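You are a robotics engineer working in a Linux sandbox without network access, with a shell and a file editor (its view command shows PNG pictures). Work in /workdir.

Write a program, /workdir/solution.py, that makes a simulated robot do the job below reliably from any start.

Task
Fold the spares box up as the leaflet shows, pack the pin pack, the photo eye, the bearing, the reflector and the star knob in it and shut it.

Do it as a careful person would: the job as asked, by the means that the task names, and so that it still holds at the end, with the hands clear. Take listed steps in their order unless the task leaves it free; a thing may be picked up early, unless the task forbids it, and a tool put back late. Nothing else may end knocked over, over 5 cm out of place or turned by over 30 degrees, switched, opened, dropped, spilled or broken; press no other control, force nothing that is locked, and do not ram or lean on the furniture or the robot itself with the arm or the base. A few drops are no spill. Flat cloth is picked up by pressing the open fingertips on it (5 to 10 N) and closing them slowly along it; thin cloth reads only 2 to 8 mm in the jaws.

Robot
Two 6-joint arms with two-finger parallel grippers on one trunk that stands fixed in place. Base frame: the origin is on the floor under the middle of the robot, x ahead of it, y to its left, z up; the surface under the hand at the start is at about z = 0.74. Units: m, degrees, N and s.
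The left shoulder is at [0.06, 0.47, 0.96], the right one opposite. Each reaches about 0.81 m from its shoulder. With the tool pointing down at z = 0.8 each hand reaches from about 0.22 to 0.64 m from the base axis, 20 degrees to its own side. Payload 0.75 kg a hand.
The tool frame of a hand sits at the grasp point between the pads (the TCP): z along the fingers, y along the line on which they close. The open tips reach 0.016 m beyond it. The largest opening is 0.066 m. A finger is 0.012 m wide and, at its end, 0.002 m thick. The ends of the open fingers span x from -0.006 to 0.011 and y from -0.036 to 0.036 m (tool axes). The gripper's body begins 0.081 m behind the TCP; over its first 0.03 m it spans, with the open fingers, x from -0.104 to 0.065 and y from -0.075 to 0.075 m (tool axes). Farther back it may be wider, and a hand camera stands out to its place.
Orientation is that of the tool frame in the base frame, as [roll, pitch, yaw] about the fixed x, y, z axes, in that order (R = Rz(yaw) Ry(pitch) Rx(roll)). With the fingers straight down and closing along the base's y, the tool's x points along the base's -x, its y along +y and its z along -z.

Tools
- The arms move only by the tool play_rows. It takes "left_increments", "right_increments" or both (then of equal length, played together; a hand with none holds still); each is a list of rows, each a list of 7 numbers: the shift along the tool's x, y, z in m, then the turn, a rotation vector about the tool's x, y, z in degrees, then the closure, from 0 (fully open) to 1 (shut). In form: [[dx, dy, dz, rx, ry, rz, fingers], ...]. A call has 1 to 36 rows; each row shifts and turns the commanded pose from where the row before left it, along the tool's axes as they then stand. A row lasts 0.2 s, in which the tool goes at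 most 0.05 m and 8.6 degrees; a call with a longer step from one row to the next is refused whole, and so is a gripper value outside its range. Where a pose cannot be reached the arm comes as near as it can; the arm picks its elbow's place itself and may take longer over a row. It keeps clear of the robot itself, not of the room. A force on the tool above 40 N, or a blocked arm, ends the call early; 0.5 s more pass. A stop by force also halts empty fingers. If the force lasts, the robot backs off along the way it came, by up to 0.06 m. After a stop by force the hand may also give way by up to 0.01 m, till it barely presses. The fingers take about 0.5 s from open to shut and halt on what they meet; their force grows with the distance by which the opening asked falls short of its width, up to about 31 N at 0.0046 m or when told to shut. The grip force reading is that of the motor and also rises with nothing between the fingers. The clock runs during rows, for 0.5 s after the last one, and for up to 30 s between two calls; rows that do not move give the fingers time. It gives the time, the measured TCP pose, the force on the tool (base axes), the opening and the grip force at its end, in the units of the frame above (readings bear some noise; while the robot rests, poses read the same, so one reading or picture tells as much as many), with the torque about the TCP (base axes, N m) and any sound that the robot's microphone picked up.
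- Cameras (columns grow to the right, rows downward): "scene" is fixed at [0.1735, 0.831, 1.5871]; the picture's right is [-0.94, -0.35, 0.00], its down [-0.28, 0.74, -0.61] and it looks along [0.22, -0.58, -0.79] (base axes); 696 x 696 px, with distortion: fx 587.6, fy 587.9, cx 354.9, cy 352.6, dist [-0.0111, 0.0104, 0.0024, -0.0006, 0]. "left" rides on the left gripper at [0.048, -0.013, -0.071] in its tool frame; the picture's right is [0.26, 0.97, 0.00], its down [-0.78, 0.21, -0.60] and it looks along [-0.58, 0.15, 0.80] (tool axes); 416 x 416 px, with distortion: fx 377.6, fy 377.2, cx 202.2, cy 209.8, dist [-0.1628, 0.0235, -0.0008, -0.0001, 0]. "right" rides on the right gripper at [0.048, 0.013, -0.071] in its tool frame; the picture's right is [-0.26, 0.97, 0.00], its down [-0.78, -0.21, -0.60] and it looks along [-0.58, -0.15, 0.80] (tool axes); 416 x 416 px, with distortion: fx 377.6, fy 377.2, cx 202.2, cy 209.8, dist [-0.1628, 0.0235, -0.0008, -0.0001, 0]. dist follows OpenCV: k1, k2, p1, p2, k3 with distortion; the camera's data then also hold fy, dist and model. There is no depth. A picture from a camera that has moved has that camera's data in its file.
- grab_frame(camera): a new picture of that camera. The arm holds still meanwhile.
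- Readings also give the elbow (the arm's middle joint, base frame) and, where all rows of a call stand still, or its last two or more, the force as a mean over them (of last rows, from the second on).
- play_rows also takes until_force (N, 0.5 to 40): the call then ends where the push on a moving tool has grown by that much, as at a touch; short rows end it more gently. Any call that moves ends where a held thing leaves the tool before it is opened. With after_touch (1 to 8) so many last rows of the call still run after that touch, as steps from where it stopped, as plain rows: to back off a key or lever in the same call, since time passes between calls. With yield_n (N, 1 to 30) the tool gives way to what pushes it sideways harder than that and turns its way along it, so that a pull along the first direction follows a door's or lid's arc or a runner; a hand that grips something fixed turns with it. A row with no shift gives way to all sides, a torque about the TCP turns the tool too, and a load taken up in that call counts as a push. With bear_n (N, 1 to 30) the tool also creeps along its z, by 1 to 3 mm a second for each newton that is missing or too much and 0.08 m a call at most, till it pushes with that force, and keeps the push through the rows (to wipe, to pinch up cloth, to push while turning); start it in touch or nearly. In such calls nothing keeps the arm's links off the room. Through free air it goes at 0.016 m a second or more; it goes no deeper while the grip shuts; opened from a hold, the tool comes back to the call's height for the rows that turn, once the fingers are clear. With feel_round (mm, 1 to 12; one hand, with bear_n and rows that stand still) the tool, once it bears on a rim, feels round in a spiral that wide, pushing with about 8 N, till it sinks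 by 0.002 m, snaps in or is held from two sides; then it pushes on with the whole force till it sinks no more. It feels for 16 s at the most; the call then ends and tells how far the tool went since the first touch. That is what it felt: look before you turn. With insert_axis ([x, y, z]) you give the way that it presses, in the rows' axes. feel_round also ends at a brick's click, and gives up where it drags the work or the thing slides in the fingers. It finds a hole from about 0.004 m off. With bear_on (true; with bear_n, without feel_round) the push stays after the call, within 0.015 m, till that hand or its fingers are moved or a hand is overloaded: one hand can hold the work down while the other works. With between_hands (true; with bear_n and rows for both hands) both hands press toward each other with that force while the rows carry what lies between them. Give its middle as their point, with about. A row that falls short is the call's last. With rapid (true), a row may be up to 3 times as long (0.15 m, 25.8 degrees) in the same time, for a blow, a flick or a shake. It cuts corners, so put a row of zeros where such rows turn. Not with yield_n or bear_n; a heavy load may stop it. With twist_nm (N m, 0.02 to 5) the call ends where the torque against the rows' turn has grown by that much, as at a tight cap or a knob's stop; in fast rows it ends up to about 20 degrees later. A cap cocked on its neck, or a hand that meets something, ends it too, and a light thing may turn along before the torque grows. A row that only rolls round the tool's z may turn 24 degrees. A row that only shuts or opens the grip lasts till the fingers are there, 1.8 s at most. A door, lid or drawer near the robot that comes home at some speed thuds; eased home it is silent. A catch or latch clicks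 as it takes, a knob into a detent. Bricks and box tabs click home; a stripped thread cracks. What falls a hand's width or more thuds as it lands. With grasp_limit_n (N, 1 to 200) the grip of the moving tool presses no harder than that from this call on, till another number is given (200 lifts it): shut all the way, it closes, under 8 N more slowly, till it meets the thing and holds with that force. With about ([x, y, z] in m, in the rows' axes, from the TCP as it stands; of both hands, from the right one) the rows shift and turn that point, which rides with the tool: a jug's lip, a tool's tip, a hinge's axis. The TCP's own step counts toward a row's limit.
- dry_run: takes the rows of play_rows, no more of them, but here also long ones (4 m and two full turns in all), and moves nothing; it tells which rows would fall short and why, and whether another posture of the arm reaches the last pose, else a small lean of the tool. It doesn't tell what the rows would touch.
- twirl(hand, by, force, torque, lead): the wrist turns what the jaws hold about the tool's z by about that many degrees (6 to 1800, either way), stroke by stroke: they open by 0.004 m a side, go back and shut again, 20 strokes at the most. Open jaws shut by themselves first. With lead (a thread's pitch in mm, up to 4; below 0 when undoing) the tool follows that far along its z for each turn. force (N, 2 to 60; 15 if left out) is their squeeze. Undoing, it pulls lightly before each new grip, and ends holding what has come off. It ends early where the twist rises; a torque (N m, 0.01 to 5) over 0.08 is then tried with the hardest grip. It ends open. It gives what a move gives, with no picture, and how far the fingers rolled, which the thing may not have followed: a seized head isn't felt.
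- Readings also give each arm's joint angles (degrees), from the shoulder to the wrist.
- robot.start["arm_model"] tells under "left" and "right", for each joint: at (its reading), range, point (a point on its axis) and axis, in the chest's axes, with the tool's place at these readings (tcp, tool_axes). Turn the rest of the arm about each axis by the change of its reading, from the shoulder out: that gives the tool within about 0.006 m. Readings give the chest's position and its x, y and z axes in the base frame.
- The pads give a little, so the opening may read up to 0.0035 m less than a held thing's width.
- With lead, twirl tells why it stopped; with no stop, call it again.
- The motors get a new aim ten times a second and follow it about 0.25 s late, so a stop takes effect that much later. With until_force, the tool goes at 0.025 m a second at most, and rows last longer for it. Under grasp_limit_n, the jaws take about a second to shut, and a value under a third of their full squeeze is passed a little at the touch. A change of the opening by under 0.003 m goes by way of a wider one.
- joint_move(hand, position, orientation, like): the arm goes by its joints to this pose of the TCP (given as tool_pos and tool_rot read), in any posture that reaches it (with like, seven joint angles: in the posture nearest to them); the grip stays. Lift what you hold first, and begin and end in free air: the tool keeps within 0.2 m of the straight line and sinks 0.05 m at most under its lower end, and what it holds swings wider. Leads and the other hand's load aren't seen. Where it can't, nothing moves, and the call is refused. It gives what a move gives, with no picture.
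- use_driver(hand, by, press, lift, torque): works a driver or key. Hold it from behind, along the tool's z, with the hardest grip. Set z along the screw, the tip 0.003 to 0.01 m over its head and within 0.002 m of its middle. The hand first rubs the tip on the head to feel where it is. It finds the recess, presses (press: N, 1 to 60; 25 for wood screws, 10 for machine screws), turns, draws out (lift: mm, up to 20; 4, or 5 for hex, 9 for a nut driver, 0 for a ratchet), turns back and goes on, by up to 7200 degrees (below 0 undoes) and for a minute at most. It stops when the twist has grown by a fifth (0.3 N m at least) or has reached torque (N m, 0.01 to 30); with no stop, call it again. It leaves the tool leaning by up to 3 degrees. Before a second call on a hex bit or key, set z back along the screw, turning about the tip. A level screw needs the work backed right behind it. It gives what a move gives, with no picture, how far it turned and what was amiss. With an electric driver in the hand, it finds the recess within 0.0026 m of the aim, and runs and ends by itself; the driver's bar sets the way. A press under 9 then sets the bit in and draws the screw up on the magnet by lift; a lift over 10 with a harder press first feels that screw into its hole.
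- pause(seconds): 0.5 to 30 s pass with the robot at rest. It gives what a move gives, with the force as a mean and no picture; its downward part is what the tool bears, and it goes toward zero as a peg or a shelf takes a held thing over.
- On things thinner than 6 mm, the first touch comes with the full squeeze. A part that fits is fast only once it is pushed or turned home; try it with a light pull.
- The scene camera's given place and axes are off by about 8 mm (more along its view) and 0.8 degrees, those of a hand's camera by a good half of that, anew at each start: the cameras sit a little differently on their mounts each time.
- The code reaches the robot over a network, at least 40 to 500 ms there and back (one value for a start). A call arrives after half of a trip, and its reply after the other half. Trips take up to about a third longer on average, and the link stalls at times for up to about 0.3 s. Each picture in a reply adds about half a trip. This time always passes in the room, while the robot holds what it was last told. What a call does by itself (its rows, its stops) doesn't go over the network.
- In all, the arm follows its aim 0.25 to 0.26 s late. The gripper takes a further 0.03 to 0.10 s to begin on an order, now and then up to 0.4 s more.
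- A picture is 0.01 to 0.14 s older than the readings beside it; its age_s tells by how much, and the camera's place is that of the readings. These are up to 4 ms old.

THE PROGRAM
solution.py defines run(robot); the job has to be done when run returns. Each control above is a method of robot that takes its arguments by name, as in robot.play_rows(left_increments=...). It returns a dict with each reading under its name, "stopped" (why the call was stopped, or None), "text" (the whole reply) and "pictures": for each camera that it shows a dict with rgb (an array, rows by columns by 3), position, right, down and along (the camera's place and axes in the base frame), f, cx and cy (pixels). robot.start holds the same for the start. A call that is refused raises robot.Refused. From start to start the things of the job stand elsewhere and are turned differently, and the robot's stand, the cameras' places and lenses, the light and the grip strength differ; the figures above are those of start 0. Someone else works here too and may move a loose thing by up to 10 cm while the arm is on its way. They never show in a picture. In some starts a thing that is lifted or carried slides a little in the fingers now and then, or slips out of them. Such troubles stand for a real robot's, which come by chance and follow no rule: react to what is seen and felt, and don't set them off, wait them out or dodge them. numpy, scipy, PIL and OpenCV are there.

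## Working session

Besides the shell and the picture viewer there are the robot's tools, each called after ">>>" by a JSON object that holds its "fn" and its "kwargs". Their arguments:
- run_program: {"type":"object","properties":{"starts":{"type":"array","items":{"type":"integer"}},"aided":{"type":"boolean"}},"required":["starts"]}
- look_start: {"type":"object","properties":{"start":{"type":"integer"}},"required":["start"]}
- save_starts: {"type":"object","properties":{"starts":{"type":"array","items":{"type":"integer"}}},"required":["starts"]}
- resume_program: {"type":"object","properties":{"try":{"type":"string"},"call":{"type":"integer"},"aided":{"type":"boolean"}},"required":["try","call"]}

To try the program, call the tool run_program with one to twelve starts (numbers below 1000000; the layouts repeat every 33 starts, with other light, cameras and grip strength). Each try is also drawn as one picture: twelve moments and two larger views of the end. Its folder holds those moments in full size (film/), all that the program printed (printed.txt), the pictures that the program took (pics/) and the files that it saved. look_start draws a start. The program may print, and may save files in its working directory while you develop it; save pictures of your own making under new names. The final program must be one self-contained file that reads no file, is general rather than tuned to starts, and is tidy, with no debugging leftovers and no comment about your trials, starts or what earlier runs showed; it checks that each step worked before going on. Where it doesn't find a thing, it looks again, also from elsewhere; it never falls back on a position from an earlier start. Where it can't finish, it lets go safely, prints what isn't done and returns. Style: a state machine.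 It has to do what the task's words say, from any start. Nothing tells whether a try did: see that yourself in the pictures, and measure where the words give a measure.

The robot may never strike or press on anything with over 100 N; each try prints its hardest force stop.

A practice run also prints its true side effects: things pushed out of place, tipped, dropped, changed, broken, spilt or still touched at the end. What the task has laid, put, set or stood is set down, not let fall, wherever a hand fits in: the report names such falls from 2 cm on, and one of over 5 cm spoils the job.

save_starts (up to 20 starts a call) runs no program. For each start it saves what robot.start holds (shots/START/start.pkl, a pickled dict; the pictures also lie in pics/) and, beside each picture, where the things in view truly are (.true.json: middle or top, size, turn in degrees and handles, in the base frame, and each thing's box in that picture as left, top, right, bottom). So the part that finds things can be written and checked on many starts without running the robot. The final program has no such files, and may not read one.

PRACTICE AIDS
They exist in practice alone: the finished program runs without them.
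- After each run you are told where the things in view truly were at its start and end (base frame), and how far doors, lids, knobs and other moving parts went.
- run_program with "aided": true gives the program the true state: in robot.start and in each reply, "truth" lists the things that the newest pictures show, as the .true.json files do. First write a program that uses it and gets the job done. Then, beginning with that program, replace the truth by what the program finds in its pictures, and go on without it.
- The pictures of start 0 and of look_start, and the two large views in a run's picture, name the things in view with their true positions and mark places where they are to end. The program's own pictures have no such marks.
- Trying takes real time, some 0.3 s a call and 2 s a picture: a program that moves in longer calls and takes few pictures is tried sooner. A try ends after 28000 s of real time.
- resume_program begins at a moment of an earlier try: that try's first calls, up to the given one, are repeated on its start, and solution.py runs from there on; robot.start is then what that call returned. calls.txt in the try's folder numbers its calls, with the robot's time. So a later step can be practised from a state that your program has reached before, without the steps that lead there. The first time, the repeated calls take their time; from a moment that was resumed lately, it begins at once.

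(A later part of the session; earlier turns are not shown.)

```bash
cd /workdir; cat lib/f_fold.py lib/b_box.py lib/x_dev.py; cat tmp/lg.py; head -c 1500 tmp/show.py; head -c 2500 tmp/calls.py
```

```text
# ---------------------------------------------------------------- folding a flap that lies on the table, with one hand

class Crease:
    """The upright plane across a crease whose parent panel lies on the table: u points outwards, z up.

    The inner finger stands on the parent and the outer finger works the flap. Roll swings the tips outwards.
    """

    def __init__(self, box, hand, name, along, pitch, lifted):
        self.hand, self.name, self.along, self.pitch, self.lifted = hand, name, along, pitch, lifted
        self.follow(box)
        facing = bearing(self.origin - SHOULDER[hand])
        self.side = 1 if abs(wrap(self.heading - 90 - facing)) < 90 else -1

    def follow(self, box):
        """Takes place and fold from the box. The inner wall and the narrow wall top before it count as one flap.

        Small folds are hard to see, so they go by whether the flap has been felt to lift.
        """
        parent, at, out, _ = PANELS['top' if self.name == 'inner' else self.name]
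        self.length = (np.subtract(PANELS[self.name][3], at) @ out).max()
        self.fold = box.fold[self.name] if box.fold[self.name] > (20 if self.lifted else 30) else 10.0 * self.lifted
        self.origin = box.on(parent, *(at + self.along * vec(-out[1], out[0]))) * (1, 1, 0)
        self.heading = bearing(box.R @ vec(*out, 0))

    def point(self, u, z):
        return self.origin + u * heading(self.heading) + z * Z

    def axes(self, roll):
        return tool(self.heading - 90 * self.side, roll, self.heading) @ rot(self.pitch * max(0, roll) / 42 * Y)

    def force(self, inwards, down):
        return -inwards * heading(self.heading) - down * Z

    def inner(self, u, z, roll, width, gap=None, push=None):
        """The waypoint that puts the inner finger's tip at (u, z)."""
        tip = self.point(u + width / 2 * cos(roll), z + width / 2 * sin(roll))
        return to(tip, self.axes(roll), width if gap is None else gap, push)

    def skin(self, fold):
        """(u, z) of the edge of the flap's outer face."""
        return vec(self.length * cos(fold) + CARD / 2 * sin(fold), CARD / 2 + self.length * sin(fold) - CARD / 2 * cos(fold))

    def stance(self, most):
        """How far inside the crease the inner finger can stand with the outer one just clear of the flap."""
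        return min(WIDEST - 2.5 - self.skin(self.fold)[0], most)

    def contact(self, inside, fold, roll):
        """The gap at which the outer finger meets the flap, and how far above its tip the flap's edge then is."""
        u, z = self.skin(fold) + (inside, -CARD)
        width, depth = u * cos(roll) + z * sin(roll), z * cos(roll) - u * sin(roll)
        if fold - roll > 90:
            width = (inside * sin(fold) + CARD / 2) / sin(fold - roll)
        return width, depth

    def rolling(self, inside, fold, roll, rolls):
        """The folds that the flap passes when its edge sticks to the rolling outer finger."""
        folds = np.arange(0.0, 135, 0.25)
        depth = self.contact(inside, fold, roll)[1]
        return [folds[np.argmin([abs(self.contact(inside, f, r)[1] - depth) for f in folds])] for r in rolls]


# ---------------------------------------------------------------- the box

CARD = 3.0


def both_ways(half):
    """An outline from its half on the +x side."""
    return half + [(-x, y) for x, y in reversed(half)]


def box_panels():
    """Each panel of the flat blank: its parent, a point of its crease, the way out from the crease, its outline.

    The base is centred on the origin and +y points to the lid. Names end in + or - by their side of the x axis.
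    """
    panels = {
        'base': (None, (0, 0), (0, 0), both_ways([(86.5, -79), (86.5, 79)])),
        'front': ('base', (0, -79), (0, -1), both_ways([(87.2, -126.3), (87.2, -84), (86, -79)])),
        'top': ('front', (0, -124), (0, -1), both_ways([(83.3, -131), (83.3, -124)])),
        'inner': ('top', (0, -131), (0, -1), both_ways([(80.2, -175), (83.5, -131)])),
        'back': ('base', (0, 79), (0, 1), both_ways([(85.7, 79), (85.7, 124)])),
        'lid': ('back', (0, 124), (0, 1), both_ways([(82.5, 124), (82.5, 272.5)])),
        'flap': ('lid', (0, 272.5), (0, 1), both_ways([(77, 272.5), (65.5, 310)])),
    }
    paired = {
        'side': ('base', (86.5, 0), (1, 0), [(86.5, -76), (131.5, -76), (131.5, 76), (86.5, 76)]),
        'front ear': ('side', (109, -76), (0, -1), [(88.5, -136), (119.5, -136), (129.5, -115), (129.5, -76), (88.5, -76)]),
        'back ear': ('side', (109, 76), (0, 1), [(88.5, 76), (129.5, 76), (129.5, 109), (119, 129), (88.5, 129)]),
        'wing': ('lid', (82.5, 200), (1, 0), [(82.5, 130), (94, 135), (103, 145), (119, 172), (119, 252), (82.5, 267)]),
    }
    for sign, mark in ((1, '+'), (-1, '-')):
        for name, (parent, at, out, outline) in paired.items():
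            panels[name + mark] = (parent + mark if parent in paired else parent, (sign * at[0], at[1]),
                                   (sign * out[0], out[1]), [(sign * x, y) for x, y in outline][::sign])
    return panels


PANELS = box_panels()
NAMES = list(PANELS)
CREASES = NAMES[1:]


def carried_by(name):
    """The creases between the base and a panel."""
    return [] if name == 'base' else [name] + carried_by(PANELS[name][0])


class Box:
    """Where the box stands (p: the middle of the base's underside, R: its axes) and how far each crease is folded."""

    def __init__(self, p, R, fold=None):
        self.p, self.R = np.array(p, float), np.array(R, float)
        self.fold = {**dict.fromkeys(CREASES, 0.0), **(fold or {})}

    def but(self, fold=None):
        return Box(self.p, self.R, {**self.fold, **(fold or {})})

    @property
    def yaw(self):
        return bearing(self.R[:, 0])

    def at(self, x, y, z=0):
        return self.p + self.R @ vec(x, y, z)

    def local(self, point):
        return (point - self.p) @ self.R

    def frames(self):
        """For each panel the turn and shift that take the flat blank's middle plane to its place."""
        frames = {'base': (self.R, self.at(0, 0, CARD / 2))}
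        for name in CREASES:
            parent, at, out, _ = PANELS[name]
            R, t = frames[parent]
            turn = rot(self.fold[name] * vec(out[1], -out[0], 0))
            at = vec(*at, 0)
            frames[name] = R @ turn, t + R @ (at - turn @ at)
        return frames

    def on(self, name, x, y, z=0):
        """A point of the flat blank (z from its middle plane) as it now lies with its panel."""
        R, t = self.frames()[name]
        return t + R @ vec(x, y, z)


import pickle, sys, time, traceback
ASSIST=False
LIMIT={'roll_front':3,'crease_lid':20,'fold_back_ears':6,'raise_back':6,'pack':14}; SKIP=set()
np.set_printoptions(precision=1,suppress=True,linewidth=200)
TN={'left side':'side-','right side':'side+','left front ear':'front ear-','right front ear':'front ear+','left back ear':'back ear-','right back ear':'back ear+','front wall':'front','wall top':'top','inner wall':'inner','back wall':'back','lid':'lid','left lid wing':'wing-','right lid wing':'wing+','lid flap':'flap'}
PARTN=('pin pack','photo eye','bearing','reflector','star knob')
KINDS=('Belief','Arm','Table','Part','Job')
def freeze(o,memo):
    if type(o).__name__ in KINDS:
        if id(o) not in memo:
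            memo[id(o)]=d={'__kind':type(o).__name__}
            d.update({k:freeze(v,memo) for k,v in o.__dict__.items() if k not in('robot','readings')})
        return memo[id(o)]
    if type(o) is dict: return {k:freeze(v,memo) for k,v in o.items()}
    if type(o) in(list,tuple): return type(o)(freeze(v,memo) for v in o)
    return o
def thaw(o,memo):
    if type(o) is dict and '__kind' in o:
        if id(o) not in memo:
            C=globals()[o['__kind']]; memo[id(o)]=x=C.__new__(C)
            x.__dict__.update({k:thaw(v,memo) for k,v in o.items() if k!='__kind'})
        return memo[id(o)]
    if type(o) is dict: return {k:thaw(v,memo) for k,v in o.items()}
    if type(o) in(list,tuple): return type(o)(thaw(v,memo) for v in o)
    return o
def slim(r): return {k:v for k,v in r.items() if k not in('pictures','truth','arm_model')}
LOG=open('log.txt','w')
def say(*a,loud=False):
    print(*a,file=LOG,flush=True)
    if loud: _print(*a)
_print=print
class Spy:
    def __init__(s,robot): s.r=robot; s.start=robot.start; s.Refused=robot.Refused; s.log=[]; s.parts={}; s.last=robot.start; s.fold=dict.fromkeys(CREASES,0.0); s.box=None; s.n=0; s.note(robot.start); s.job=None; s.seen={}; s.calls=[]
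    def note(s,r):
        for t in r.get('truth',[]):
            if t['name'] in PARTN: s.parts[t['name']]=t
            if t['name']=='spares box': s.box=t
            elif t['name'][11:] in TN: s.fold[TN[t['name'][11:]]]=t['now']; getattr(s,'seen',{})[TN[t['name'][11:]]]=s.n
    def __getattr__(s,name):
        if name=='seen': raise AttributeError
        def call(**kw):
            r=getattr(s.r,name)(**kw); s.n+=1
            if name=='grab_frame':
                s.note(r); c=kw['camera']; pic=dict(r['pictures'][c]); pic['png']=cv2.imencode('.png',pic.pop('rgb'))[1].tobytes()
                s.log.append(dict(tag=s.job.state,cam=c,pic=pic,n=s.n,last=slim(s.last),truth={t['name']:t for t in r.get('truth',[])},fold=dict(s.fold),belief=freeze(s.job.belief.copy(),{}),unsure=dict(s.job.unsure),worked=dict(s.job.worked)))
            else:
                s.last=r; fr=sys._getframe(1); names=[]
                while fr and len(names)<4: names.append(fr.f_code.co_name); fr=fr.f_back
                s.calls.append(dict(n=s.n,who=names,kw=kw,r=slim(r),cmd={h:(a.p,a.R,a.gap,a.push) for h,a in s.job.arm.items()},off={h:s.job.belief.offsets(h) for h in HANDS},box=(s.job.box.p,s.job.box.R)))
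                for l in r['text'].split('\n'):
                    if l and not l.startswith(('time:','left_','right_','chest','stops so')) and 'joints allow' not in l: say(f'   MSG#{s.n}',l[:130])
            return r
        return call
def truth_line(g):
    s=g.robot; b=g.box
    if not s.box: return ''
    d=from_metres(s.box['centre'])-b.p
    return f"err{d[:2]} {wrap(s.box['yaw']-b.yaw):.1f} "+' '.join(f'{k}={b.fold[k]:.0f}({a:.0f})' for k,a in s.fold.items() if abs(a-b.fold[k])>3.5 and s.seen.get(k,-9)>s.n-3)
def spy_on(C,name,after=None,before=None):
    f=getattr(C,name)
    def g(self,*a,**k):
        if before: before(self,*a,**k)
        r=f(self,*a,**k)
        if after: after(self,r,*a,**k)
        return r
    setattr(C,name,g)
def believed(g,belief,views):
    say(f"  #{g.robot.n} look {'+'.join(v.camera[0] for v in views)} {belief.matched.sum()}/{belief.missed.sum()} {truth_line(g)}",' '.join(f'->{k}={belief.box.fold[k]:.0f}' for k in g._u))
def assist(g):
    s=g.robot
    for k,a in s.fold.items():
        if s.seen.get(k,-9)>s.n-2 and abs(a-g.box.fold[k])>15:
            say(f'  WRONG {k} {g.box.fold[k]:.0f}->{a:.0f}')
            if ASSIST: g.belief.expect_fold(k,a,2)
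spy_on(Bench,'believe',after=lambda g,r,b,v:(believed(g,b,v),assist(g)),before=lambda g,b,v:setattr(g,'_u',[k for o in g.unsure.values() for k in o[0]]))
def fitted(g,r,*a,**k):
    if r.agreement()<0.55: say(f'  #{g.robot.n} poor fit {r.matched.sum()}/{r.missed.sum()}')
spy_on(Bench,'best_fit',after=fitted)
for nm in ('stow','take'): spy_on(Handler,nm,before=lambda g,*a,nm=nm:say(f' #{g.robot.n} {nm}',a[0].name,a[0].p[:2],*([a[1].hand,np.array(a[1][2:]),*a[2:]] if nm!='shift' else [])))
for nm in ('carry','drag'): spy_on(Handler,nm,before=lambda g,a,nm=nm:say(f' #{g.robot.n} {nm} from',g.box.p[:2],round(g.box.yaw),'to',getattr(a,'p',a)[:2]))
spy_on(Folder,'work',before=lambda g,c,*a:say(f' #{g.robot.n} work {c.name} {c.fold:.0f} along{c.along} pitch{c.pitch} at',g.box.p[:2],round(g.box.yaw)))
for nm in ('turn_ear','sweep','roll','straddle_front','lift_lid','push_up','lean_lid','tuck'): spy_on(Folder,nm,before=lambda g,*a,nm=nm:say(f' #{g.robot.n} {nm}',*a))
spy_on(Rig,'insist',after=lambda g,r,h,*a:say('   insist',h,r,g.arm[h].push))
def spotted(g,r,p,view,reach,*a):
    s=SPY[0]; t=s.parts.get(p.name)
    if view.camera!='scene' or not r or not t or np.linalg.norm((from_metres(t['centre'])-p.p)[:2])>12: say(f'   spot {p.name} {view.camera[0]} {r}',*([p.p[:2],'err',(from_metres(t['centre'])-p.p)[:2],round(wrap(t['yaw']-p.yaw,180)) if p.period else '',f"z{t['centre'][2]*1000-740:.0f} tilt{t['tilt']}"] if t and p.p is not None else []))
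spy_on(Bench,'spot',after=spotted)
SPY=[]
def print(*a,**k):
    if k: return _print(*a,**k)
    say(f'#{SPY[0].n}',*[str(x).replace('Trouble while ','').split('; the comm')[0][:110] for x in a],loud=True)
def stepping(g):
    s=g.robot
    pickle.dump(dict(job=freeze(g,{}),readings=slim(g.readings),n=s.n,fold=s.fold,box=s.box,parts=s.parts),open(f'ck_{s.n}.pkl','wb'))
    tag='recover' if g.shaken else g.state
    if tag!=getattr(s,'tag_'): say(f"#{s.n} t={g.readings['time']:.0f} [{time.time()-T0:.0f}s cpu {time.process_time()-C0:.0f}] {tag}",loud=False); s.tag_=tag
    if not g.shaken and g.visits[g.state]>=LIMIT.get(g.state,99) and g.state in SKIP:
        say(f'#{s.n} SKIP {g.state}',loud=True); g.state=list(g.STATES)[list(g.STATES).index(g.state)+1]
        for h in HANDS: g.let_go(h)
    if STOP and g.state==STOP and not g.shaken: raise KeyboardInterrupt
spy_on(Job,'step',before=stepping)
def run(robot):
    global T0,C0
    T0=time.time(); C0=time.process_time(); spy=Spy(robot); spy.tag_=None; SPY[:]=[spy]
    if RESUME:
        import base64; st=min((pickle.loads(base64.b64decode(r)) for r in RESUME.split()),key=lambda st:abs(st['readings']['time']-robot.start['time'])/100+np.linalg.norm(np.subtract(st['readings']['left_tool_pos'],robot.start['left_tool_pos']))+np.linalg.norm(np.subtract(st['readings']['right_tool_pos'],robot.start['right_tool_pos']))); say('resumed',st['n'],st['readings']['time'],robot.start['time']); g=thaw(st['job'],{}); g.robot=spy; g.readings=st['readings']; spy.fold,spy.box,spy.n,spy.parts=st['fold'],st['box'],st['n'],st['parts']
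        for old,new in zip(g.parts,spare_parts()): old.__dict__.update({k:v for k,v in new.__dict__.items() if k not in('p','yaw','packed','fallen')})
    else: g=Job(spy)
    spy.job=g
    import os; say('cwd',os.getcwd(),sys.argv)
    if 'variant' in globals(): say('variant',variant(g),loud=True)
    try: main(g) if 'main' in globals() else g.run()
    except KeyboardInterrupt: pass
    except Exception: say(traceback.format_exc()[-1500:],loud=True)
    finally:
        say(f"END #{spy.n} t={g.readings['time']:.0f} real {time.time()-T0:.0f}s cpu {time.process_time()-C0:.0f}s",g.state,dict(g.visits),loud=True)
        pickle.dump(spy.log,open('log.pkl','wb')); pickle.dump(spy.calls,open('calls.pkl','wb'))
import sys,pickle,numpy as np,os,glob,builtins
os.makedirs('/tmp/g',exist_ok=True); os.chdir('/tmp/g')
src=''.join(open(f).read() for f in sorted(glob.glob('/workdir/lib/[a-w]_*.py')))
exec(compile(src,'lib','exec'))
_dev=open('/workdir/lib/x_dev.py').read(); exec(_dev[_dev.index('TN='):_dev.index('def slim')])
np.set_printoptions(precision=1,suppress=True,linewidth=200)
def log(run): return pickle.load(open(f'/workdir/runs/{run}/log.pkl','rb'))
def rgb(e): return cv2.imdecode(np.frombuffer(e['pic']['png'],np.uint8),1)
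def belief(e): return thaw(e['belief'],{})
def view(e,b=None):
    b=b or belief(e); return b.adopt(View(e['cam'],dict(e['pic'],rgb=rgb(e))))
def ck(run,n):
    st=pickle.load(open(f'/workdir/runs/{run}/ck_{n}.pkl','rb')); g=thaw(st['job'],{}); g.readings=st['readings']; return g
def sheet(ims,cols=4,size=416,name='m'):
    ims=[cv2.resize(i,(size,size),interpolation=cv2.INTER_AREA if len(i)>size else cv2.INTER_CUBIC) for i in ims]; ims+=[ims[0]*0]*(-len(ims)%cols)
    cv2.imwrite(f'/workdir/tmp/{name}.png',np.vstack([np.hstack(ims[i:i+cols]) for i in range(0,len(ims),cols)])[...,::-1])
def label(im,t): im=np.ascontiguousarray(im); cv2.putText(im,str(t),(4,int(len(im)/22)),0,len(im)/800,(255,255,0),1+len(im)//600); return im
def crop(e,r=150):
    im=rgb(e)
    if e['cam']!='scene': return im
    b=belief(e); v=view(e,b); u=np.clip(v.project(b.box.at(0,60)).astype(int),r,696-r); return v.rgb[u[1]-r:u[1]+r,u[0]-r:u[0]+r]
"""show.py RUN:n,n,n ..."""
exec(open('/workdir/tmp/lg.py').read())
ims=[]
for a in sys.argv[1:]:
    run,ns=a.split(':'); L=log(run)
    for n in ns.split(','):
        e=min(L,key=lambda e:abs(e['n']-int(n))); ims.append(label(cv2.resize(crop(e),(416,416),interpolation=cv2.INTER_CUBIC),f"{run[-7:]} #{e['n']}"))
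sheet(ims,cols=min(4,len(ims)))
"""calls.py RUN from to : per call the commanded and true tip in box axes"""
exec(open('/workdir/tmp/lg.py').read())
run,a,b=sys.argv[1],int(sys.argv[2]),int(sys.argv[3])
for c in pickle.load(open(f'/workdir/runs/{run}/calls.pkl','rb')):
    if not a<=c['n']<=b: continue
    bp,bR=c['box']; r=c['r']
    hands=[h for h in HANDS if h+'_increments' in c['kw']] 
    if len(sys.argv)>4: hands=list(HANDS) if sys.argv[4]=='b' else [sys.argv[4]]
    print(f"#{c['n']} t={r['time']:.0f} {c['who'][1]}",(r['stopped'] or '')[:40],'CLICK'*r['text'].count('click'),end=' ')
    for h in hands:
        p,R=forward(h,inverse(h,*read_pose(r,h))+c['off'][h]); cp,cR,gap,push=c['cmd'][h]
        print(h[0],len(c['kw'].get(h+'_increments',[])),'cmd',(cp-bp)@bR,'is',(p-bp)@bR,'rot',rotvec(R@cR.T)@bR,f"gap {gap:.0f}/{r[h+'_opening']*1000:.1f} sq{r[h+'_finger_force']:.0f}",'push',push@bR,'F',np.array(r[h+'_contact_force'])@bR,'T',np.round(np.array(r[h+'_wrist_torque'])@bR*10),end=' | ')
    print()
```

```bash
cd /workdir; wc runs/069_start85/log.txt; cut -c1-220 runs/069_start85/log.txt | head -90
```

```text
 153 1297 7463 runs/069_start85/log.txt
#0 t=0 [0s cpu 0] survey
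  #3 look s 471/48 err[-7.5  5.3] -0.4  
#3 t=8 [17s cpu 3] calibrate
  #5 look l 145/16 err[-2.7  5.6] -0.3  
  #7 look l 231/19 err[-0.4  7.1] -0.3  
  #10 look l 195/36 err[-0.2  6.1] -0.3  
  #13 look r 324/13 err[2.5 9.9] 0.1  
  #15 look r 460/37 err[1.3 8.1] 0.1  
  #17 look r 305/15 err[0.2 4.8] 0.4  
  #19 look s 468/49 err[0.1 5.3] 0.3  
#19 t=55 [77s cpu 6] make_room
#19 t=55 [77s cpu 6] fold_sides
 #19 work side- 0 along0 pitch0 at [474.9 303.7] 49
  #21 look l 158/17 err[-1.4  5.6] 0.5  
  #23 look l 100/10 err[-2.2  6.3] 0.4  
  #36 look l+s 612/60 err[0.8 5.6] 0.5  ->side-=-0
 #36 work side- 0 along0 pitch0 at [473.2 303.4] 49
  #38 look l 100/10 err[-0.7  6.5] 0.4  
  #52 look l+s 616/56 err[1.3 5.6] 0.5  ->side-=-0
 #52 work side- 0 along0 pitch0 at [472.7 303.4] 49
  #54 look l 98/13 err[-0.2  6.5] 0.4  
  #68 look l+s 613/61 err[1.1 5.7] 0.4  ->side-=-0
 #68 work side- 0 along0 pitch0 at [472.9 303.3] 49
  #70 look l 101/12 err[-0.7  6.7] 0.3  
  #82 look l+s 609/64 err[1.6 5.2] 0.6  ->side-=-0
 #82 work side- 0 along0 pitch0 at [470.4 303.8] 48
  #84 look l 97/13 err[0.  6.2] 0.5  
  #96 look l+s 615/59 err[1.1 4.8] 0.7  ->side-=-0
 #96 work side- 0 along0 pitch0 at [469.9 304.2] 48
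  #98 look l 96/13 err[-0.3  5.9] 0.5  
  #110 look l+s 612/59 err[1.7 5.2] 0.8  ->side-=-0
 #110 work side- 0 along0 pitch0 at [468.3 303.8] 48
  #112 look l 99/12 err[0.2 6.1] 0.6  
  #124 look l+s 610/64 err[1.5 4.8] 0.7  ->side-=-0
 #124 work side- 0 along0 pitch0 at [468.5 304.2] 48
  #126 look l 100/10 err[-0.   5.8] 0.5  
  #140 look l+s 618/54 err[2.  4.4] 0.6  ->side-=0
 #140 work side- 0 along0 pitch0 at [469.  304.6] 48
  #142 look l 99/12 err[0.5 5.5] 0.5  
  #154 look l+s 605/68 err[2.2 5.2] 0.5  ->side-=-0
 #154 work side- 0 along0 pitch0 at [469.8 304.8] 48
  #156 look l 101/9 err[0.8 6.1] 0.4  
  #170 look l+s 606/66 err[1.5 5. ] 0.6  ->side-=-0
 #170 work side- 0 along0 pitch0 at [469.5 306. ] 48
  #172 look l 98/13 err[0.2 6. ] 0.4  
  #186 look l+s 603/70 err[1.9 4.8] 0.6  ->side-=-0
 #186 work side- 0 along0 pitch0 at [469.1 306.2] 48
  #188 look l 100/11 err[0.5 5.7] 0.5  
  #199 look l+s 596/79 err[1.5 4.6] 0.7  ->side-=-0
 #199 work side- 0 along0 pitch0 at [468.5 305.4] 48
  #201 look l 96/12 err[0.2 5.3] 0.5  
  #211 look l+s 593/76 err[2.4 4.4] 0.6  ->side-=-0
 #211 work side- 0 along0 pitch0 at [468.6 305.6] 48
  #213 look l 96/13 err[1.1 5.3] 0.4  
  #225 look l+s 604/68 err[2.  5.1] 0.8  ->side-=-0
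 #225 work side- 0 along0 pitch0 at [467.  305.9] 48
  #227 look l 98/12 err[0.7 6. ] 0.6  
  #239 look l+s 610/65 err[2.6 4.4] 0.7  ->side-=-0
 #239 work side- 0 along0 pitch0 at [467.4 305.6] 48
  #241 look l 95/12 err[1.2 5.3] 0.6  
  #253 look l+s 615/55 err[2.6 4.8] 0.8  ->side-=-0
 #253 work side- 0 along0 pitch0 at [466.4 306.2] 48
  #255 look l 99/13 err[1.3 5.6] 0.6  
  #267 look l+s 616/55 err[2.  4.9] 0.8  ->side-=0
 #267 work side- 0 along0 pitch0 at [467.  307.1] 48
  #269 look l 98/10 err[0.6 5.8] 0.6  
  #280 look l+s 613/61 err[2.2 4.1] 0.9  ->side-=-0
 #280 work side- 0 along0 pitch0 at [465.8 306.9] 48
  #282 look l 99/10 err[0.8 4.8] 0.7  
  #294 look l+s 620/52 err[2.7 4.3] 1.0  ->side-=0
 #294 work side- 0 along0 pitch0 at [465.3 306.7] 48
  #296 look l 99/11 err[1.6 5.4] 0.7  
  #309 look l+s 615/54 err[2.8 4.9] 0.3  ->side-=-0
 #309 work side- 0 along0 pitch0 at [462.2 307.1] 48
  #311 look l 98/10 err[1.5 5.7] 0.1  
  #323 look l+s 615/53 err[2.5 3.9] 0.4  ->side-=0
 #323 work side- 0 along0 pitch0 at [460.5 308.1] 48
  #325 look l 96/12 err[1.3 4.8] 0.2  
  #337 look l+s 604/65 err[1.9 4.4] 0.6  ->side-=0
 #337 work side- 0 along0 pitch0 at [458.1 308.6] 47
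  #339 look l 97/12 err[0.5 5.3] 0.4  
  #351 look l+s 611/56 err[2.6 4.1] 0.6  ->side-=0
 #351 work side- 0 along0 pitch0 at [458.4 309.9] 47
  #353 look l 98/12 err[1.5 5.1] 0.3  
  #365 look l+s 613/55 err[2.9 4.4] 0.6  ->side-=-0
 #365 work side- 0 along0 pitch0 at [458.1 309.6] 47
  #367 look l 97/12 err[1.7 5.2] 0.3  
  #381 look l+s 609/58 err[2.2 4.3] 0.5  ->side-=1
 #381 work side- 0 along0 pitch0 at [458.8 310.7] 47
```

```bash
cd /workdir; python tmp/calls.py 069_start85 22 68 left | cut -c1-230; cut -c1-220 runs/069_start85/log.txt | tail -64
```

```text
#22 t=63 work   l 3 cmd [-101.     0.    11.2] is [-99.8  -0.2  10.2] rot [-0.1 -0.  -0. ] gap 66/66.0 sq0 push [0. 0. 0.] F [ 0.7 -1.7  2.5] T [ 1.  0. -1.] | 
#24 t=64 work   l 1 cmd [-101.     0.     5.3] is [-101.3    0.     5.8] rot [ 0.1 -0.3 -0.1] gap 66/66.0 sq0 push [0. 0. 0.] F [0.7 8.5 2.1] T [-0.  1. -1.] | 
#25 t=66 work   l 6 cmd [-101.     0.     2.3] is [-101.2   -1.9    1.9] rot [-0.4 -0.3 -0.3] gap 66/66.0 sq0 push [ -0.  -0. -20.] F [-1.1 -5.9 19.2] T [ 0. -7.  0.] | 
#26 t=67 ground_outer_finger   l 1 cmd [-101.     0.     1.9] is [-101.3   -1.9    1.8] rot [-0.4 -0.  -0.3] gap 66/66.0 sq0 push [ -0.  -0. -20.] F [ 1.1 -0.7 18.2] T [-1. -2. -1.] | 
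#27 t=68 ground_outer_finger   l 1 cmd [-101.    -0.     1.5] is [-101.3   -1.4    1.8] rot [-0.2  0.4  0.5] gap 66/65.6 sq0 push [ -0.  -0. -20.] F [ 2.  -5.5 20.6] T [ 0.  9. -1.] | 
#28 t=69 ground_outer_finger   l 1 cmd [-101.     0.     1.7] is [-101.4   -1.4    1.8] rot [-0.2  0.1  0.6] gap 66/65.4 sq0 push [ -0.  -0. -20.] F [ 0.9 -4.8 21. ] T [2. 7. 1.] | 
#29 t=70 ground_outer_finger   l 1 cmd [-101.     0.     1.9] is [-101.4   -1.3    2. ] rot [-0.3 -0.1  0.6] gap 66/65.4 sq0 push [ -0.  -0. -20.] F [-0.3 -2.6 18.9] T [ 1. -2.  4.] | 
#30 t=72 stroke   l 3 cmd [-99.8   0.    2. ] is [-100.5   -1.1    1.8] rot [-0.4 -0.3  0.3] gap 52/61.0 sq11 push [ -0.  -0. -20.] F [ 0.4 -5.  20.2] T [ 2. -2.  1.] | 
#31 t=74 stroke   l 5 cmd [-97.4   0.   11.9] is [-95.6  -0.6  10.7] rot [-0.6 -1.1 -0.7] gap 52/50.8 sq0 push [  3.  -0. -20.] F [-3.5 -0.  17.6] T [-1. -5. -1.] | 
#32 t=78 stroke   l 0 cmd [-97.4   0.   11.9] is [-95.4  -0.5  10.7] rot [-0.5 -1.  -0.7] gap 52/50.8 sq0 push [  3.  -0. -20.] F [-3.2 -1.3 17. ] T [-1. -4. -1.] | 
#33 t=79 unpin   l 3 cmd [-93.3  -0.   10.4] is [-93.9  -0.7  10.9] rot [-0.3 -0.4 -0.2] gap 52/51.6 sq0 push [ 0.  0. -9.] F [-1.8  4.4 11.9] T [-1. -4.  0.] | 
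#34 t=82 unpin   l 11 cmd [-102.   -0.   75.] is [-102.3    0.5   73.5] rot [ 0.1 -0.3 -0.2] gap 66/65.6 sq0 push [0. 0. 0.] F [ 1.5  0.5 -5. ] T [-1.  0. -0.] | 
#37 t=84 work   l 3 cmd [-101.     0.    11.1] is [-101.5    0.7   12. ] rot [-0.1  0.1  0.3] gap 66/65.6 sq0 push [0. 0. 0.] F [-0.2 -1.5  3.3] T [ 1.  0. -1.] | 
#39 t=86 work   l 1 cmd [-101.     0.     5.2] is [-101.6    0.1    5.4] rot [-0.2  0.1  0.2] gap 66/65.6 sq0 push [0. 0. 0.] F [-0.2  7.6  3. ] T [1. 0. 1.] | 
#40 t=88 work   l 6 cmd [-101.     0.     2.2] is [-101.3    0.6    2. ] rot [ 0.  -0.  -0.2] gap 66/65.6 sq0 push [ -0.  -0. -20.] F [-0.6  1.2 19.8] T [-1. -5.  1.] | 
#41 t=89 ground_outer_finger   l 1 cmd [-101.     0.     1.8] is [-101.3    0.6    1.6] rot [ 0.1  0.3 -0.3] gap 66/65.6 sq0 push [ -0.  -0. -20.] F [-0.4 -0.3 21.3] T [ 2. -6.  1.] | 
#42 t=90 ground_outer_finger   l 1 cmd [-101.    -0.     1.4] is [-101.3    0.6    1.6] rot [ 0.1  0.7 -0.4] gap 66/65.6 sq0 push [ -0.  -0. -20.] F [ 0.7  0.3 23.3] T [ 0.  8. -3.] | 
#43 t=91 ground_outer_finger   l 1 cmd [-101.     0.     1.6] is [-101.3    0.8    1.6] rot [ 0.1  0.3 -0.3] gap 66/65.6 sq0 push [ -0.  -0. -20.] F [ 1.1 -0.2 23.4] T [ 0.  9. -2.] | 
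#44 t=92 ground_outer_finger   l 1 cmd [-101.     0.     1.9] is [-101.3    0.8    1.6] rot [ 0.1 -0.1 -0.2] gap 66/65.6 sq0 push [ -0.  -0. -20.] F [ 1.1 -3.8 20. ] T [ 2.  2. -1.] | 
#45 t=93 ground_outer_finger   l 1 cmd [-101.     0.     2.1] is [-101.5    1.     1.6] rot [ 0.2 -0.3 -0.6] gap 66/66.0 sq0 push [ -0.  -0. -20.] F [-1.3  1.2 21. ] T [-1. -8.  1.] | 
#46 t=94 stroke   l 3 cmd [-99.8   0.    2.1] is [-99.3   0.9   1.8] rot [ 0.1 -0.3 -0.6] gap 52/60.8 sq12 push [ -0.  -0. -20.] F [ 0.2 -2.5 20. ] T [ 1. -5.  0.] | 
#47 t=96 stroke   l 5 cmd [-97.5   0.   12. ] is [-95.5   0.4  11.1] rot [-0.1 -0.9 -0.5] gap 52/53.4 sq0 push [  3.  -0. -20.] F [-2.8 -1.4 20. ] T [ 0. -6.  1.] | 
#48 t=100 stroke   l 0 cmd [-97.5   0.   12. ] is [-94.1   0.4  10.9] rot [-0.1 -0.6 -0.3] gap 52/50.2 sq0 push [  3.  -0. -20.] F [-2.3  0.4 19.5] T [-1. -5.  1.] | 
#49 t=102 unpin   l 3 cmd [-93.   -0.   10.5] is [-93.5   0.3  11. ] rot [-0.1 -0.3 -0.2] gap 52/51.2 sq0 push [ 0.  0. -9.] F [-0.9  3.6 12.1] T [-0. -4.  0.] | 
#50 t=104 unpin   l 11 cmd [-102.   -0.   75.] is [-102.5   -0.2   75.2] rot [ 0.1  0.1 -0.1] gap 66/65.6 sq0 push [0. 0. 0.] F [ 0.5  1.6 -4.5] T [-0. -0. -0.] | 
#53 t=107 work   l 3 cmd [-101.     0.    11.1] is [-100.4    1.    12.6] rot [-0.1 -0.  -0. ] gap 66/65.6 sq0 push [0. 0. 0.] F [ 1.1 -2.1  2.6] T [ 1.  1. -1.] | 
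#55 t=108 work   l 1 cmd [-101.     0.     5.2] is [-101.6    0.     3.5] rot [ 0.  -0.1 -0. ] gap 66/65.6 sq0 push [0. 0. 0.] F [0.1 7.9 3.1] T [ 1.  1. -1.] | 
#56 t=110 work   l 6 cmd [-101.     0.     2.2] is [-101.1   -1.     1.9] rot [-0.1 -0.2 -0. ] gap 66/65.8 sq0 push [ -0.  -0. -20.] F [ 0.1 -2.9 21.8] T [ 2. -8.  2.] | 
#57 t=111 ground_outer_finger   l 1 cmd [-101.     0.     1.8] is [-101.    -0.9    1.8] rot [-0.1  0.1 -0. ] gap 66/65.6 sq0 push [ -0.  -0. -20.] F [ 1.1 -5.  23.6] T [ 3. -3.  0.] | 
#58 t=112 ground_outer_finger   l 1 cmd [-101.    -0.     1.4] is [-101.2   -0.8    1.9] rot [-0.1  0.5  0.1] gap 66/65.2 sq0 push [ -0.  -0. -20.] F [ 1.2  1.1 24.9] T [ 0. 10. -1.] | 
#59 t=113 ground_outer_finger   l 1 cmd [-101.     0.     1.6] is [-101.3   -0.8    1.9] rot [-0.1  0.1  0.1] gap 66/65.0 sq0 push [ -0.  -0. -20.] F [ 0.3 -0.4 22.9] T [ 0.  8. -1.] | 
#60 t=114 ground_outer_finger   l 1 cmd [-101.     0.     1.8] is [-101.4   -0.7    1.9] rot [-0.1 -0.2  0.3] gap 66/65.0 sq0 push [ -0.  -0. -20.] F [ 0.3 -0.6 23. ] T [ 1.  7. -1.] | 
#61 t=115 ground_outer_finger   l 1 cmd [-101.     0.     2.1] is [-101.7   -0.4    1.9] rot [-0.1 -0.3  0.2] gap 66/65.6 sq0 push [ -0.  -0. -20.] F [-0.2 -3.6 20.1] T [ 0. -8.  2.] | 
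#62 t=117 stroke   l 3 cmd [-99.8   0.    2.1] is [-99.1  -0.4   1.8] rot [-0.2 -0.2  0.1] gap 52/60.2 sq12 push [ -0.  -0. -20.] F [-0.6  3.3 19.7] T [-2. -6.  1.] | 
#63 t=119 stroke   l 5 cmd [-97.8   0.   11.9] is [-94.1  -0.6  10.6] rot [-0.4 -1.  -0.2] gap 52/50.0 sq0 push [  3.  -0. -20.] F [-2.5  2.7 21.8] T [ 1. -4. -1.] | 
#64 t=123 stroke   l 0 cmd [-97.8   0.   11.9] is [-93.9  -0.6  10.5] rot [-0.4 -1.  -0.2] gap 52/49.8 sq0 push [  3.  -0. -20.] F [-2.3  1.8 22.7] T [-1. -5. -1.] | 
#65 t=124 unpin   l 3 cmd [-92.6  -0.   10.4] is [-93.3  -0.7  10.8] rot [-0.2 -0.5 -0.1] gap 52/51.0 sq0 push [ 0.  0. -9.] F [ 1.1  0.1 13.2] T [ 2. -3.  1.] | 
#66 t=127 unpin   l 11 cmd [-101.8   -0.    75. ] is [-102.7   -1.    71.6] rot [ 0.  -0.2 -0. ] gap 66/65.6 sq0 push [0. 0. 0.] F [ 0.   1.2 -4.5] T [-1. -0. -0.] | 
 #381 work side- 0 along0 pitch0 at [458.8 310.7] 47
  #383 look l 95/11 err[1.  5.2] 0.3  
  #395 look l+s 613/57 err[2.  4.1] 0.8  ->side-=10
 #395 work side- 10 along0 pitch0 at [459.  313.9] 47
  #397 look l 101/16 err[1.  4.9] 0.6  
  #405 look l+s 604/33 err[2.9 4.1] 0.8  ->side-=29
 #405 work side- 29 along0 pitch0 at [461.1 313.9] 47
  #407 look l 139/2 err[2.7 4.9] 0.5  
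  #415 look l+s 591/46 err[2.8 4. ] 0.8  ->side-=55
 #415 work side- 55 along0 pitch0 at [461.2 314. ] 47
  #417 look l 155/9 err[3.2 4.4] 0.5  
  #424 look l+s 578/47 err[2.5 4.2] 0.7  ->side-=71
 #424 work side- 71 along0 pitch0 at [462.5 313.8] 47
  #426 look l 153/15 err[2.8 4.7] 0.5  
   MSG#429 stopped in row 23 (left hand): the held thing left the tool; the commanded pose is now the measured one
  #436 look l+s 554/40 err[2.5 5.2] 0.8  ->side-=75 ->front ear-=1 ->back ear-=1
 #436 work side- 75 along0 pitch0 at [482.5 336.8] 49
  #438 look l 157/13 err[2.9 6.2] 0.5  
  #447 look l+s 597/55 err[2.3 4.7] 0.8  ->side-=84 ->front ear-=-12 ->back ear-=-12
 #447 work side+ 0 along0 pitch0 at [482.7 337.3] 49
  #449 look l 141/28 err[0.6 6.8] 0.9  
  #451 look l 140/2 err[-0.9  7.3] 0.9  
  #467 look l+s 539/61 err[2.6 5.5] 1.0  ->side+=0
 #467 work side+ 0 along0 pitch0 at [482.4 336.5] 49
  #469 look l 120/2 err[0.1 7.2] 1.1  
  #484 look l+s 538/61 err[2.2 5.3] 1.2  ->side+=-0
 #484 work side+ 0 along0 pitch0 at [481.8 335.7] 49
  #486 look l 123/1 err[0.1 6.8] 1.3  
  #502 look l+s 544/53 err[1.7 5.4] 0.4  ->side+=0
 #502 work side+ 0 along0 pitch0 at [480.3 334.6] 49
  #504 look l 122/2 err[-0.4  7. ] 0.5  
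  #520 look l+s 540/59 err[2.1 4.6] 0.5  ->side+=0
 #520 work side+ 0 along0 pitch0 at [478.9 333.4] 48
  #522 look l 123/1 err[0.2 5.9] 0.7  
  #537 look l+s 544/56 err[1.9 4.9] 0.6  ->side+=0
 #537 work side+ 0 along0 pitch0 at [479.1 334.1] 48
  #539 look l 125/2 err[-0.2  6.1] 0.7  
  #554 look l+s 550/50 err[2.1 4.7] 0.8  ->side+=0
 #554 work side+ 0 along0 pitch0 at [478.9 333.3] 48
  #556 look l 120/3 err[0.2 6. ] 0.9  
  #571 look l+s 553/46 err[1.5 5.1] 0.9  ->side+=0
 #571 work side+ 0 along0 pitch0 at [478.5 332.9] 48
  #573 look l 121/3 err[-0.5  6.5] 1.0  
  #588 look l+s 541/56 err[1.4 5.1] 0.9  ->side+=0
 #588 work side+ 0 along0 pitch0 at [475.6 331.9] 48
  #590 look l 119/4 err[-0.4  6.4] 1.0  
  #604 look l+s 543/58 err[1.5 4.6] 1.1  ->side+=0
 #604 work side+ 0 along0 pitch0 at [473.5 330.4] 48
  #606 look l 121/2 err[-0.3  5.8] 1.2  
  #620 look l+s 553/43 err[2.  4.5] 1.3  ->side+=0
 #620 work side+ 0 along0 pitch0 at [472.  329.5] 48
  #622 look l 121/2 err[0.3 5.7] 1.3  
  #636 look l+s 546/50 err[2.  4.7] 1.4  ->side+=0
 #636 work side+ 0 along0 pitch0 at [471.  328.3] 48
  #638 look l 125/3 err[0.2 5.9] 1.5  
  #651 look l+s 539/58 err[2.1 4.6] 0.6  ->side+=0
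 #651 work side+ 0 along0 pitch0 at [470.9 327.4] 47
  #653 look l 118/4 err[0.6 5.7] 0.7  
  #665 look l+s 545/50 err[1.5 4.5] 0.7  ->side+=0
 #665 work side+ 0 along0 pitch0 at [469.5 326.5] 47
  #667 look l 119/2 err[-0.   5.7] 0.8  
  #681 look l+s 543/50 err[1.2 4.6] 0.8  ->side+=0
#681 Not done: folding up the sides, making room for the folded box, folding in the front ears, lifting the front w
END #684 t=1059 real 1451s cpu 43s fold_sides {'survey': 1, 'calibrate': 2, 'make_room': 1, 'fold_sides': 46}
```

```bash
cd /workdir; grep -n "crease_lid" runs/069_start72/log.txt; awk '/crease_lid/{f=1} f' runs/069_start72/log.txt | cut -c1-200 | head -120
```

```text
121:#303 t=714 [989s cpu 41] crease_lid
234:END #662 t=1531 real 2091s cpu 74s crease_lid {'survey': 1, 'calibrate': 2, 'make_room': 2, 'fold_sides': 13, 'clear_stand': 1, 'fold_front_ears': 7, 'lift_front': 2, 'roll_front': 2, 'fold_back_ears': 3, 'crease_lid': 33}
#303 t=714 [989s cpu 41] crease_lid
 #303 work wing- 0 along0 pitch0 at [387.9   7.2] -1
  #306 look l 103/42 err[4.9 2.1] -0.5  
  #308 look l 51/11 err[7.  3.4] 0.0  
  #320 look l+s 511/99 err[ 4.9 -1. ] -0.3  ->wing-=12
 #320 work wing- 10 along0 pitch0 at [390.1   8. ] -1
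  #322 look l 54/14 err[6.6 1.5] 0.2  
  #330 look l+s 488/96 err[ 4.5 -2.1] 0.2  ->wing-=42
 #330 work wing- 42 along0 pitch0 at [398.5   3.1] -3
  #332 look l 87/10 err[ 5.6 -1.2] 0.2  
  #339 look l+s 447/85 err[ 4.8 -1.7] 0.2  ->wing-=70
 #339 work wing- 70 along0 pitch0 at [399.2   2.7] -3
  #341 look l 84/28 err[ 5.7 -0.8] 0.4  
  #350 look l+s 486/62 err[ 5.  -2.1] 0.3 wing-=86(99) ->wing-=86
 #350 work wing- 86 along0 pitch0 at [400.    3.1] -3
  #352 look l 108/13 err[ 6.5 -2.5] 0.9 wing-=87(99) 
  #361 look l+s 466/70 err[ 4.7 -1.9] 0.3 wing-=86(99) ->wing-=86
 #361 work wing- 86 along0 pitch0 at [399.3   3.9] -2
  #363 look l 106/10 err[ 6.1 -2. ] 0.7 wing-=87(99) 
  #372 look l+s 514/60 err[ 5.3 -1.8] 0.0 wing-=85(99) ->wing-=85
 #372 work wing- 85 along0 pitch0 at [401.7   2.8] -2
  #374 look l 95/16 err[ 7.  -2.2] 0.9 wing-=86(99) 
  #383 look l+s 474/70 err[ 5.3 -1.9] 0.7 wing-=86(100) ->wing-=86
 #383 work wing- 86 along0 pitch0 at [401.7   2.9] -2
  #385 look l 104/11 err[ 6.7 -2.2] 1.1 wing-=87(100) 
  #394 look l+s 532/87 err[ 4.8 -1.8] 0.4 wing-=86(100) ->wing-=86
 #394 work wing- 86 along0 pitch0 at [404.2   1.8] -1
  #396 look l 108/12 err[ 6.4 -2.2] 0.9 wing-=87(100) 
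  #405 look l+s 511/90 err[ 5.2 -2.5] -0.1 wing-=86(101) ->wing-=86
 #405 work wing- 86 along0 pitch0 at [402.8   1.5] -1
  #407 look l 108/12 err[ 6.5 -2.9] 0.2 wing-=87(101) 
  #416 look l+s 481/69 err[ 5.  -2.1] 0.4 wing-=86(101) ->wing-=86
  WRONG wing- 86->101
 #416 work wing- 86 along0 pitch0 at [404.    1.1] 0
  #418 look l 103/11 err[ 6.1 -2.4] 0.9 wing-=87(101) 
  #427 look l+s 514/93 err[ 4.8 -2.1] 0.5 wing-=86(101) ->wing-=86
  WRONG wing- 86->101
 #427 work wing- 86 along0 pitch0 at [406.2   0.1] 0
  #429 look l 104/11 err[ 6.3 -2.5] 1.0 wing-=86(101) 
  #438 look l+s 510/91 err[ 4.9 -2. ] 0.2 wing-=86(101) ->wing-=86
 #438 work wing- 86 along0 pitch0 at [407.1  -0. ] 0
  #440 look l 104/12 err[ 6.3 -2.6] 0.7 wing-=87(101) 
  #449 look l+s 537/90 err[ 4.3 -2.4] 0.6 wing-=85(101) ->wing-=85
  WRONG wing- 85->101
 #449 work wing- 85 along0 pitch0 at [409.7  -0.6] 0
  #451 look l 104/9 err[ 5.5 -2.6] 1.1 wing-=86(101) 
  #460 look l+s 502/104 err[ 4.3 -2.4] 0.5 wing-=85(101) ->wing-=85
  WRONG wing- 85->101
 #460 work wing- 85 along0 pitch0 at [410.7  -0.6] 1
  #462 look l 104/11 err[ 5.9 -3.2] 1.2 wing-=86(101) 
  #471 look l+s 504/100 err[ 4.7 -2.3] 0.3 wing-=86(101) ->wing-=86
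 #471 work wing- 86 along0 pitch0 at [410.3  -0.7] 1
  #473 look l 95/19 err[ 6.1 -2.5] 0.7 wing-=87(101) 
  #482 look l+s 484/99 err[ 4.7 -2.5] 0.5 wing-=85(101) ->wing-=85
  WRONG wing- 85->101
 #482 work wing- 85 along0 pitch0 at [409.3   0.5] 2
  #484 look l 102/11 err[ 6.2 -3. ] 1.2 wing-=86(101) 
  #493 look l+s 499/113 err[ 4.8 -2.4] -0.0 wing-=85(101) ->wing-=85
  WRONG wing- 85->101
 #493 work wing- 85 along0 pitch0 at [410.2  -0.6] 2
  #495 look l 103/11 err[ 6.1 -2.8] 0.5 wing-=86(101) 
  #504 look l+s 493/106 err[ 4.7 -1.9] 0.7 wing-=86(101) ->wing-=86
 #504 work wing- 86 along0 pitch0 at [411.3  -2.1] 2
  #506 look l 104/10 err[ 5.6 -2.2] 0.8 wing-=87(101) 
  #515 look l+s 499/108 err[ 4.9 -2.4] 0.2 wing-=86(101) ->wing-=86
  WRONG wing- 86->101
 #515 work wing- 86 along0 pitch0 at [411.1  -1.6] 3
  #517 look l 105/11 err[ 6.6 -2.9] 0.8 wing-=87(101) 
  #526 look l+s 495/106 err[ 4.7 -1.6] -0.2 wing-=86(101) ->wing-=86
 #526 work wing- 86 along0 pitch0 at [411.3  -1.4] 3
  #528 look l 103/12 err[ 6.1 -2.1] 0.2 wing-=87(101) 
  #537 look l+s 498/115 err[ 4.6 -2.5] 0.4 wing-=85(101) ->wing-=85
  WRONG wing- 85->101
 #537 work wing- 85 along0 pitch0 at [410.4  -0.5] 4
  #539 look l 105/11 err[ 5.9 -2.7] 0.8 wing-=86(101) 
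  #548 look l+s 506/122 err[ 4.5 -2. ] 0.2 wing-=86(101) ->wing-=86
  WRONG wing- 86->101
 #548 work wing- 86 along0 pitch0 at [412.5  -1. ] 4
  #550 look l 104/11 err[ 6.  -2.1] 0.6 wing-=86(101) 
  #559 look l+s 492/116 err[ 4.3 -1.6] -0.2 wing-=86(101) ->wing-=86
 #559 work wing- 86 along0 pitch0 at [412.7  -0.4] 4
  #561 look l 104/12 err[ 5.9 -2. ] 0.3 wing-=87(101) 
  #570 look l+s 477/112 err[ 4.8 -2.2] 0.5 wing-=86(101) ->wing-=86
 #570 work wing- 86 along0 pitch0 at [412.2  -0.8] 5
  #572 look l 104/11 err[ 6.6 -2.5] 0.9 wing-=87(101) 
  #581 look l+s 488/120 err[ 4.6 -2.1] 0.2 wing-=86(101) ->wing-=86
  WRONG wing- 86->101
 #581 work wing- 86 along0 pitch0 at [412.4  -0.9] 5
  #583 look l 105/11 err[ 6.1 -2.5] 0.7 wing-=86(101) 
  #592 look l+s 510/118 err[ 4.8 -2.2] -0.1 wing-=86(101) ->wing-=86
  WRONG wing- 86->101
 #592 work wing- 86 along0 pitch0 at [413.2  -0.8] 5
  #594 look l 106/13 err[ 6.3 -2.3] 0.3 wing-=87(101) 
  #603 look l+s 475/122 err[ 4.8 -1.7] 0.4 wing-=86(101) ->wing-=86
  WRONG wing- 86->101
 #603 work wing- 86 along0 pitch0 at [412.2  -1.3] 6
  #605 look l 107/12 err[ 6.2 -2.1] 0.8 wing-=87(101) 
  #614 look l+s 487/120 err[ 4.7 -2. ] -0.1 wing-=86(101) ->wing-=86
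  WRONG wing- 86->101
 #614 work wing- 86 along0 pitch0 at [411.3  -1. ] 6
  #616 look l 106/11 err[ 6.1 -2.4] 0.2 wing-=86(101) 
  #625 look l+s 500/145 err[ 4.2 -2.2] 0.6  ->wing-=99
 #625 work wing+ 0 along0 pitch0 at [412.8  -0.8] 6
  #627 look l 62/28 err[2.1 0.3] 0.2  
  #629 look l 42/10 err[2.1 1.3] 0.1  
  #640 look l+s 489/118 err[ 3.7 -2.7] 0.3 wing+=18(13) ->wing+=18
 #640 work wing+ 10 along0 pitch0 at [406.3  -1.3] 8
  #642 look l 49/4 err[ 2.6 -1. ] -0.1 wing+=17(13) 
  #650 look l+s 486/121 err[ 4.5 -2.2] 0.2  ->wing+=42
 #650 work wing+ 42 along0 pitch0 at [400.5  -0.8] 9
  #652 look l 64/7 err[3.7 0.3] 0.2  
  #659 look l+s 453/132 err[ 3.9 -2.7] 0.1  ->wing+=72
#659 Not done: creasing the wings and the flap, raising the back wall, packing the parts, shutting the lid.
END #662 t=1531 real 2091s cpu 74s crease_lid {'survey': 1, 'calibrate': 2, 'make_room': 2, 'fold_sides': 13, 'clear_stand': 1, 'fold_front_ears': 7, 'lift_front': 2, 'roll_front': 2, 'fold_back_ears'
```

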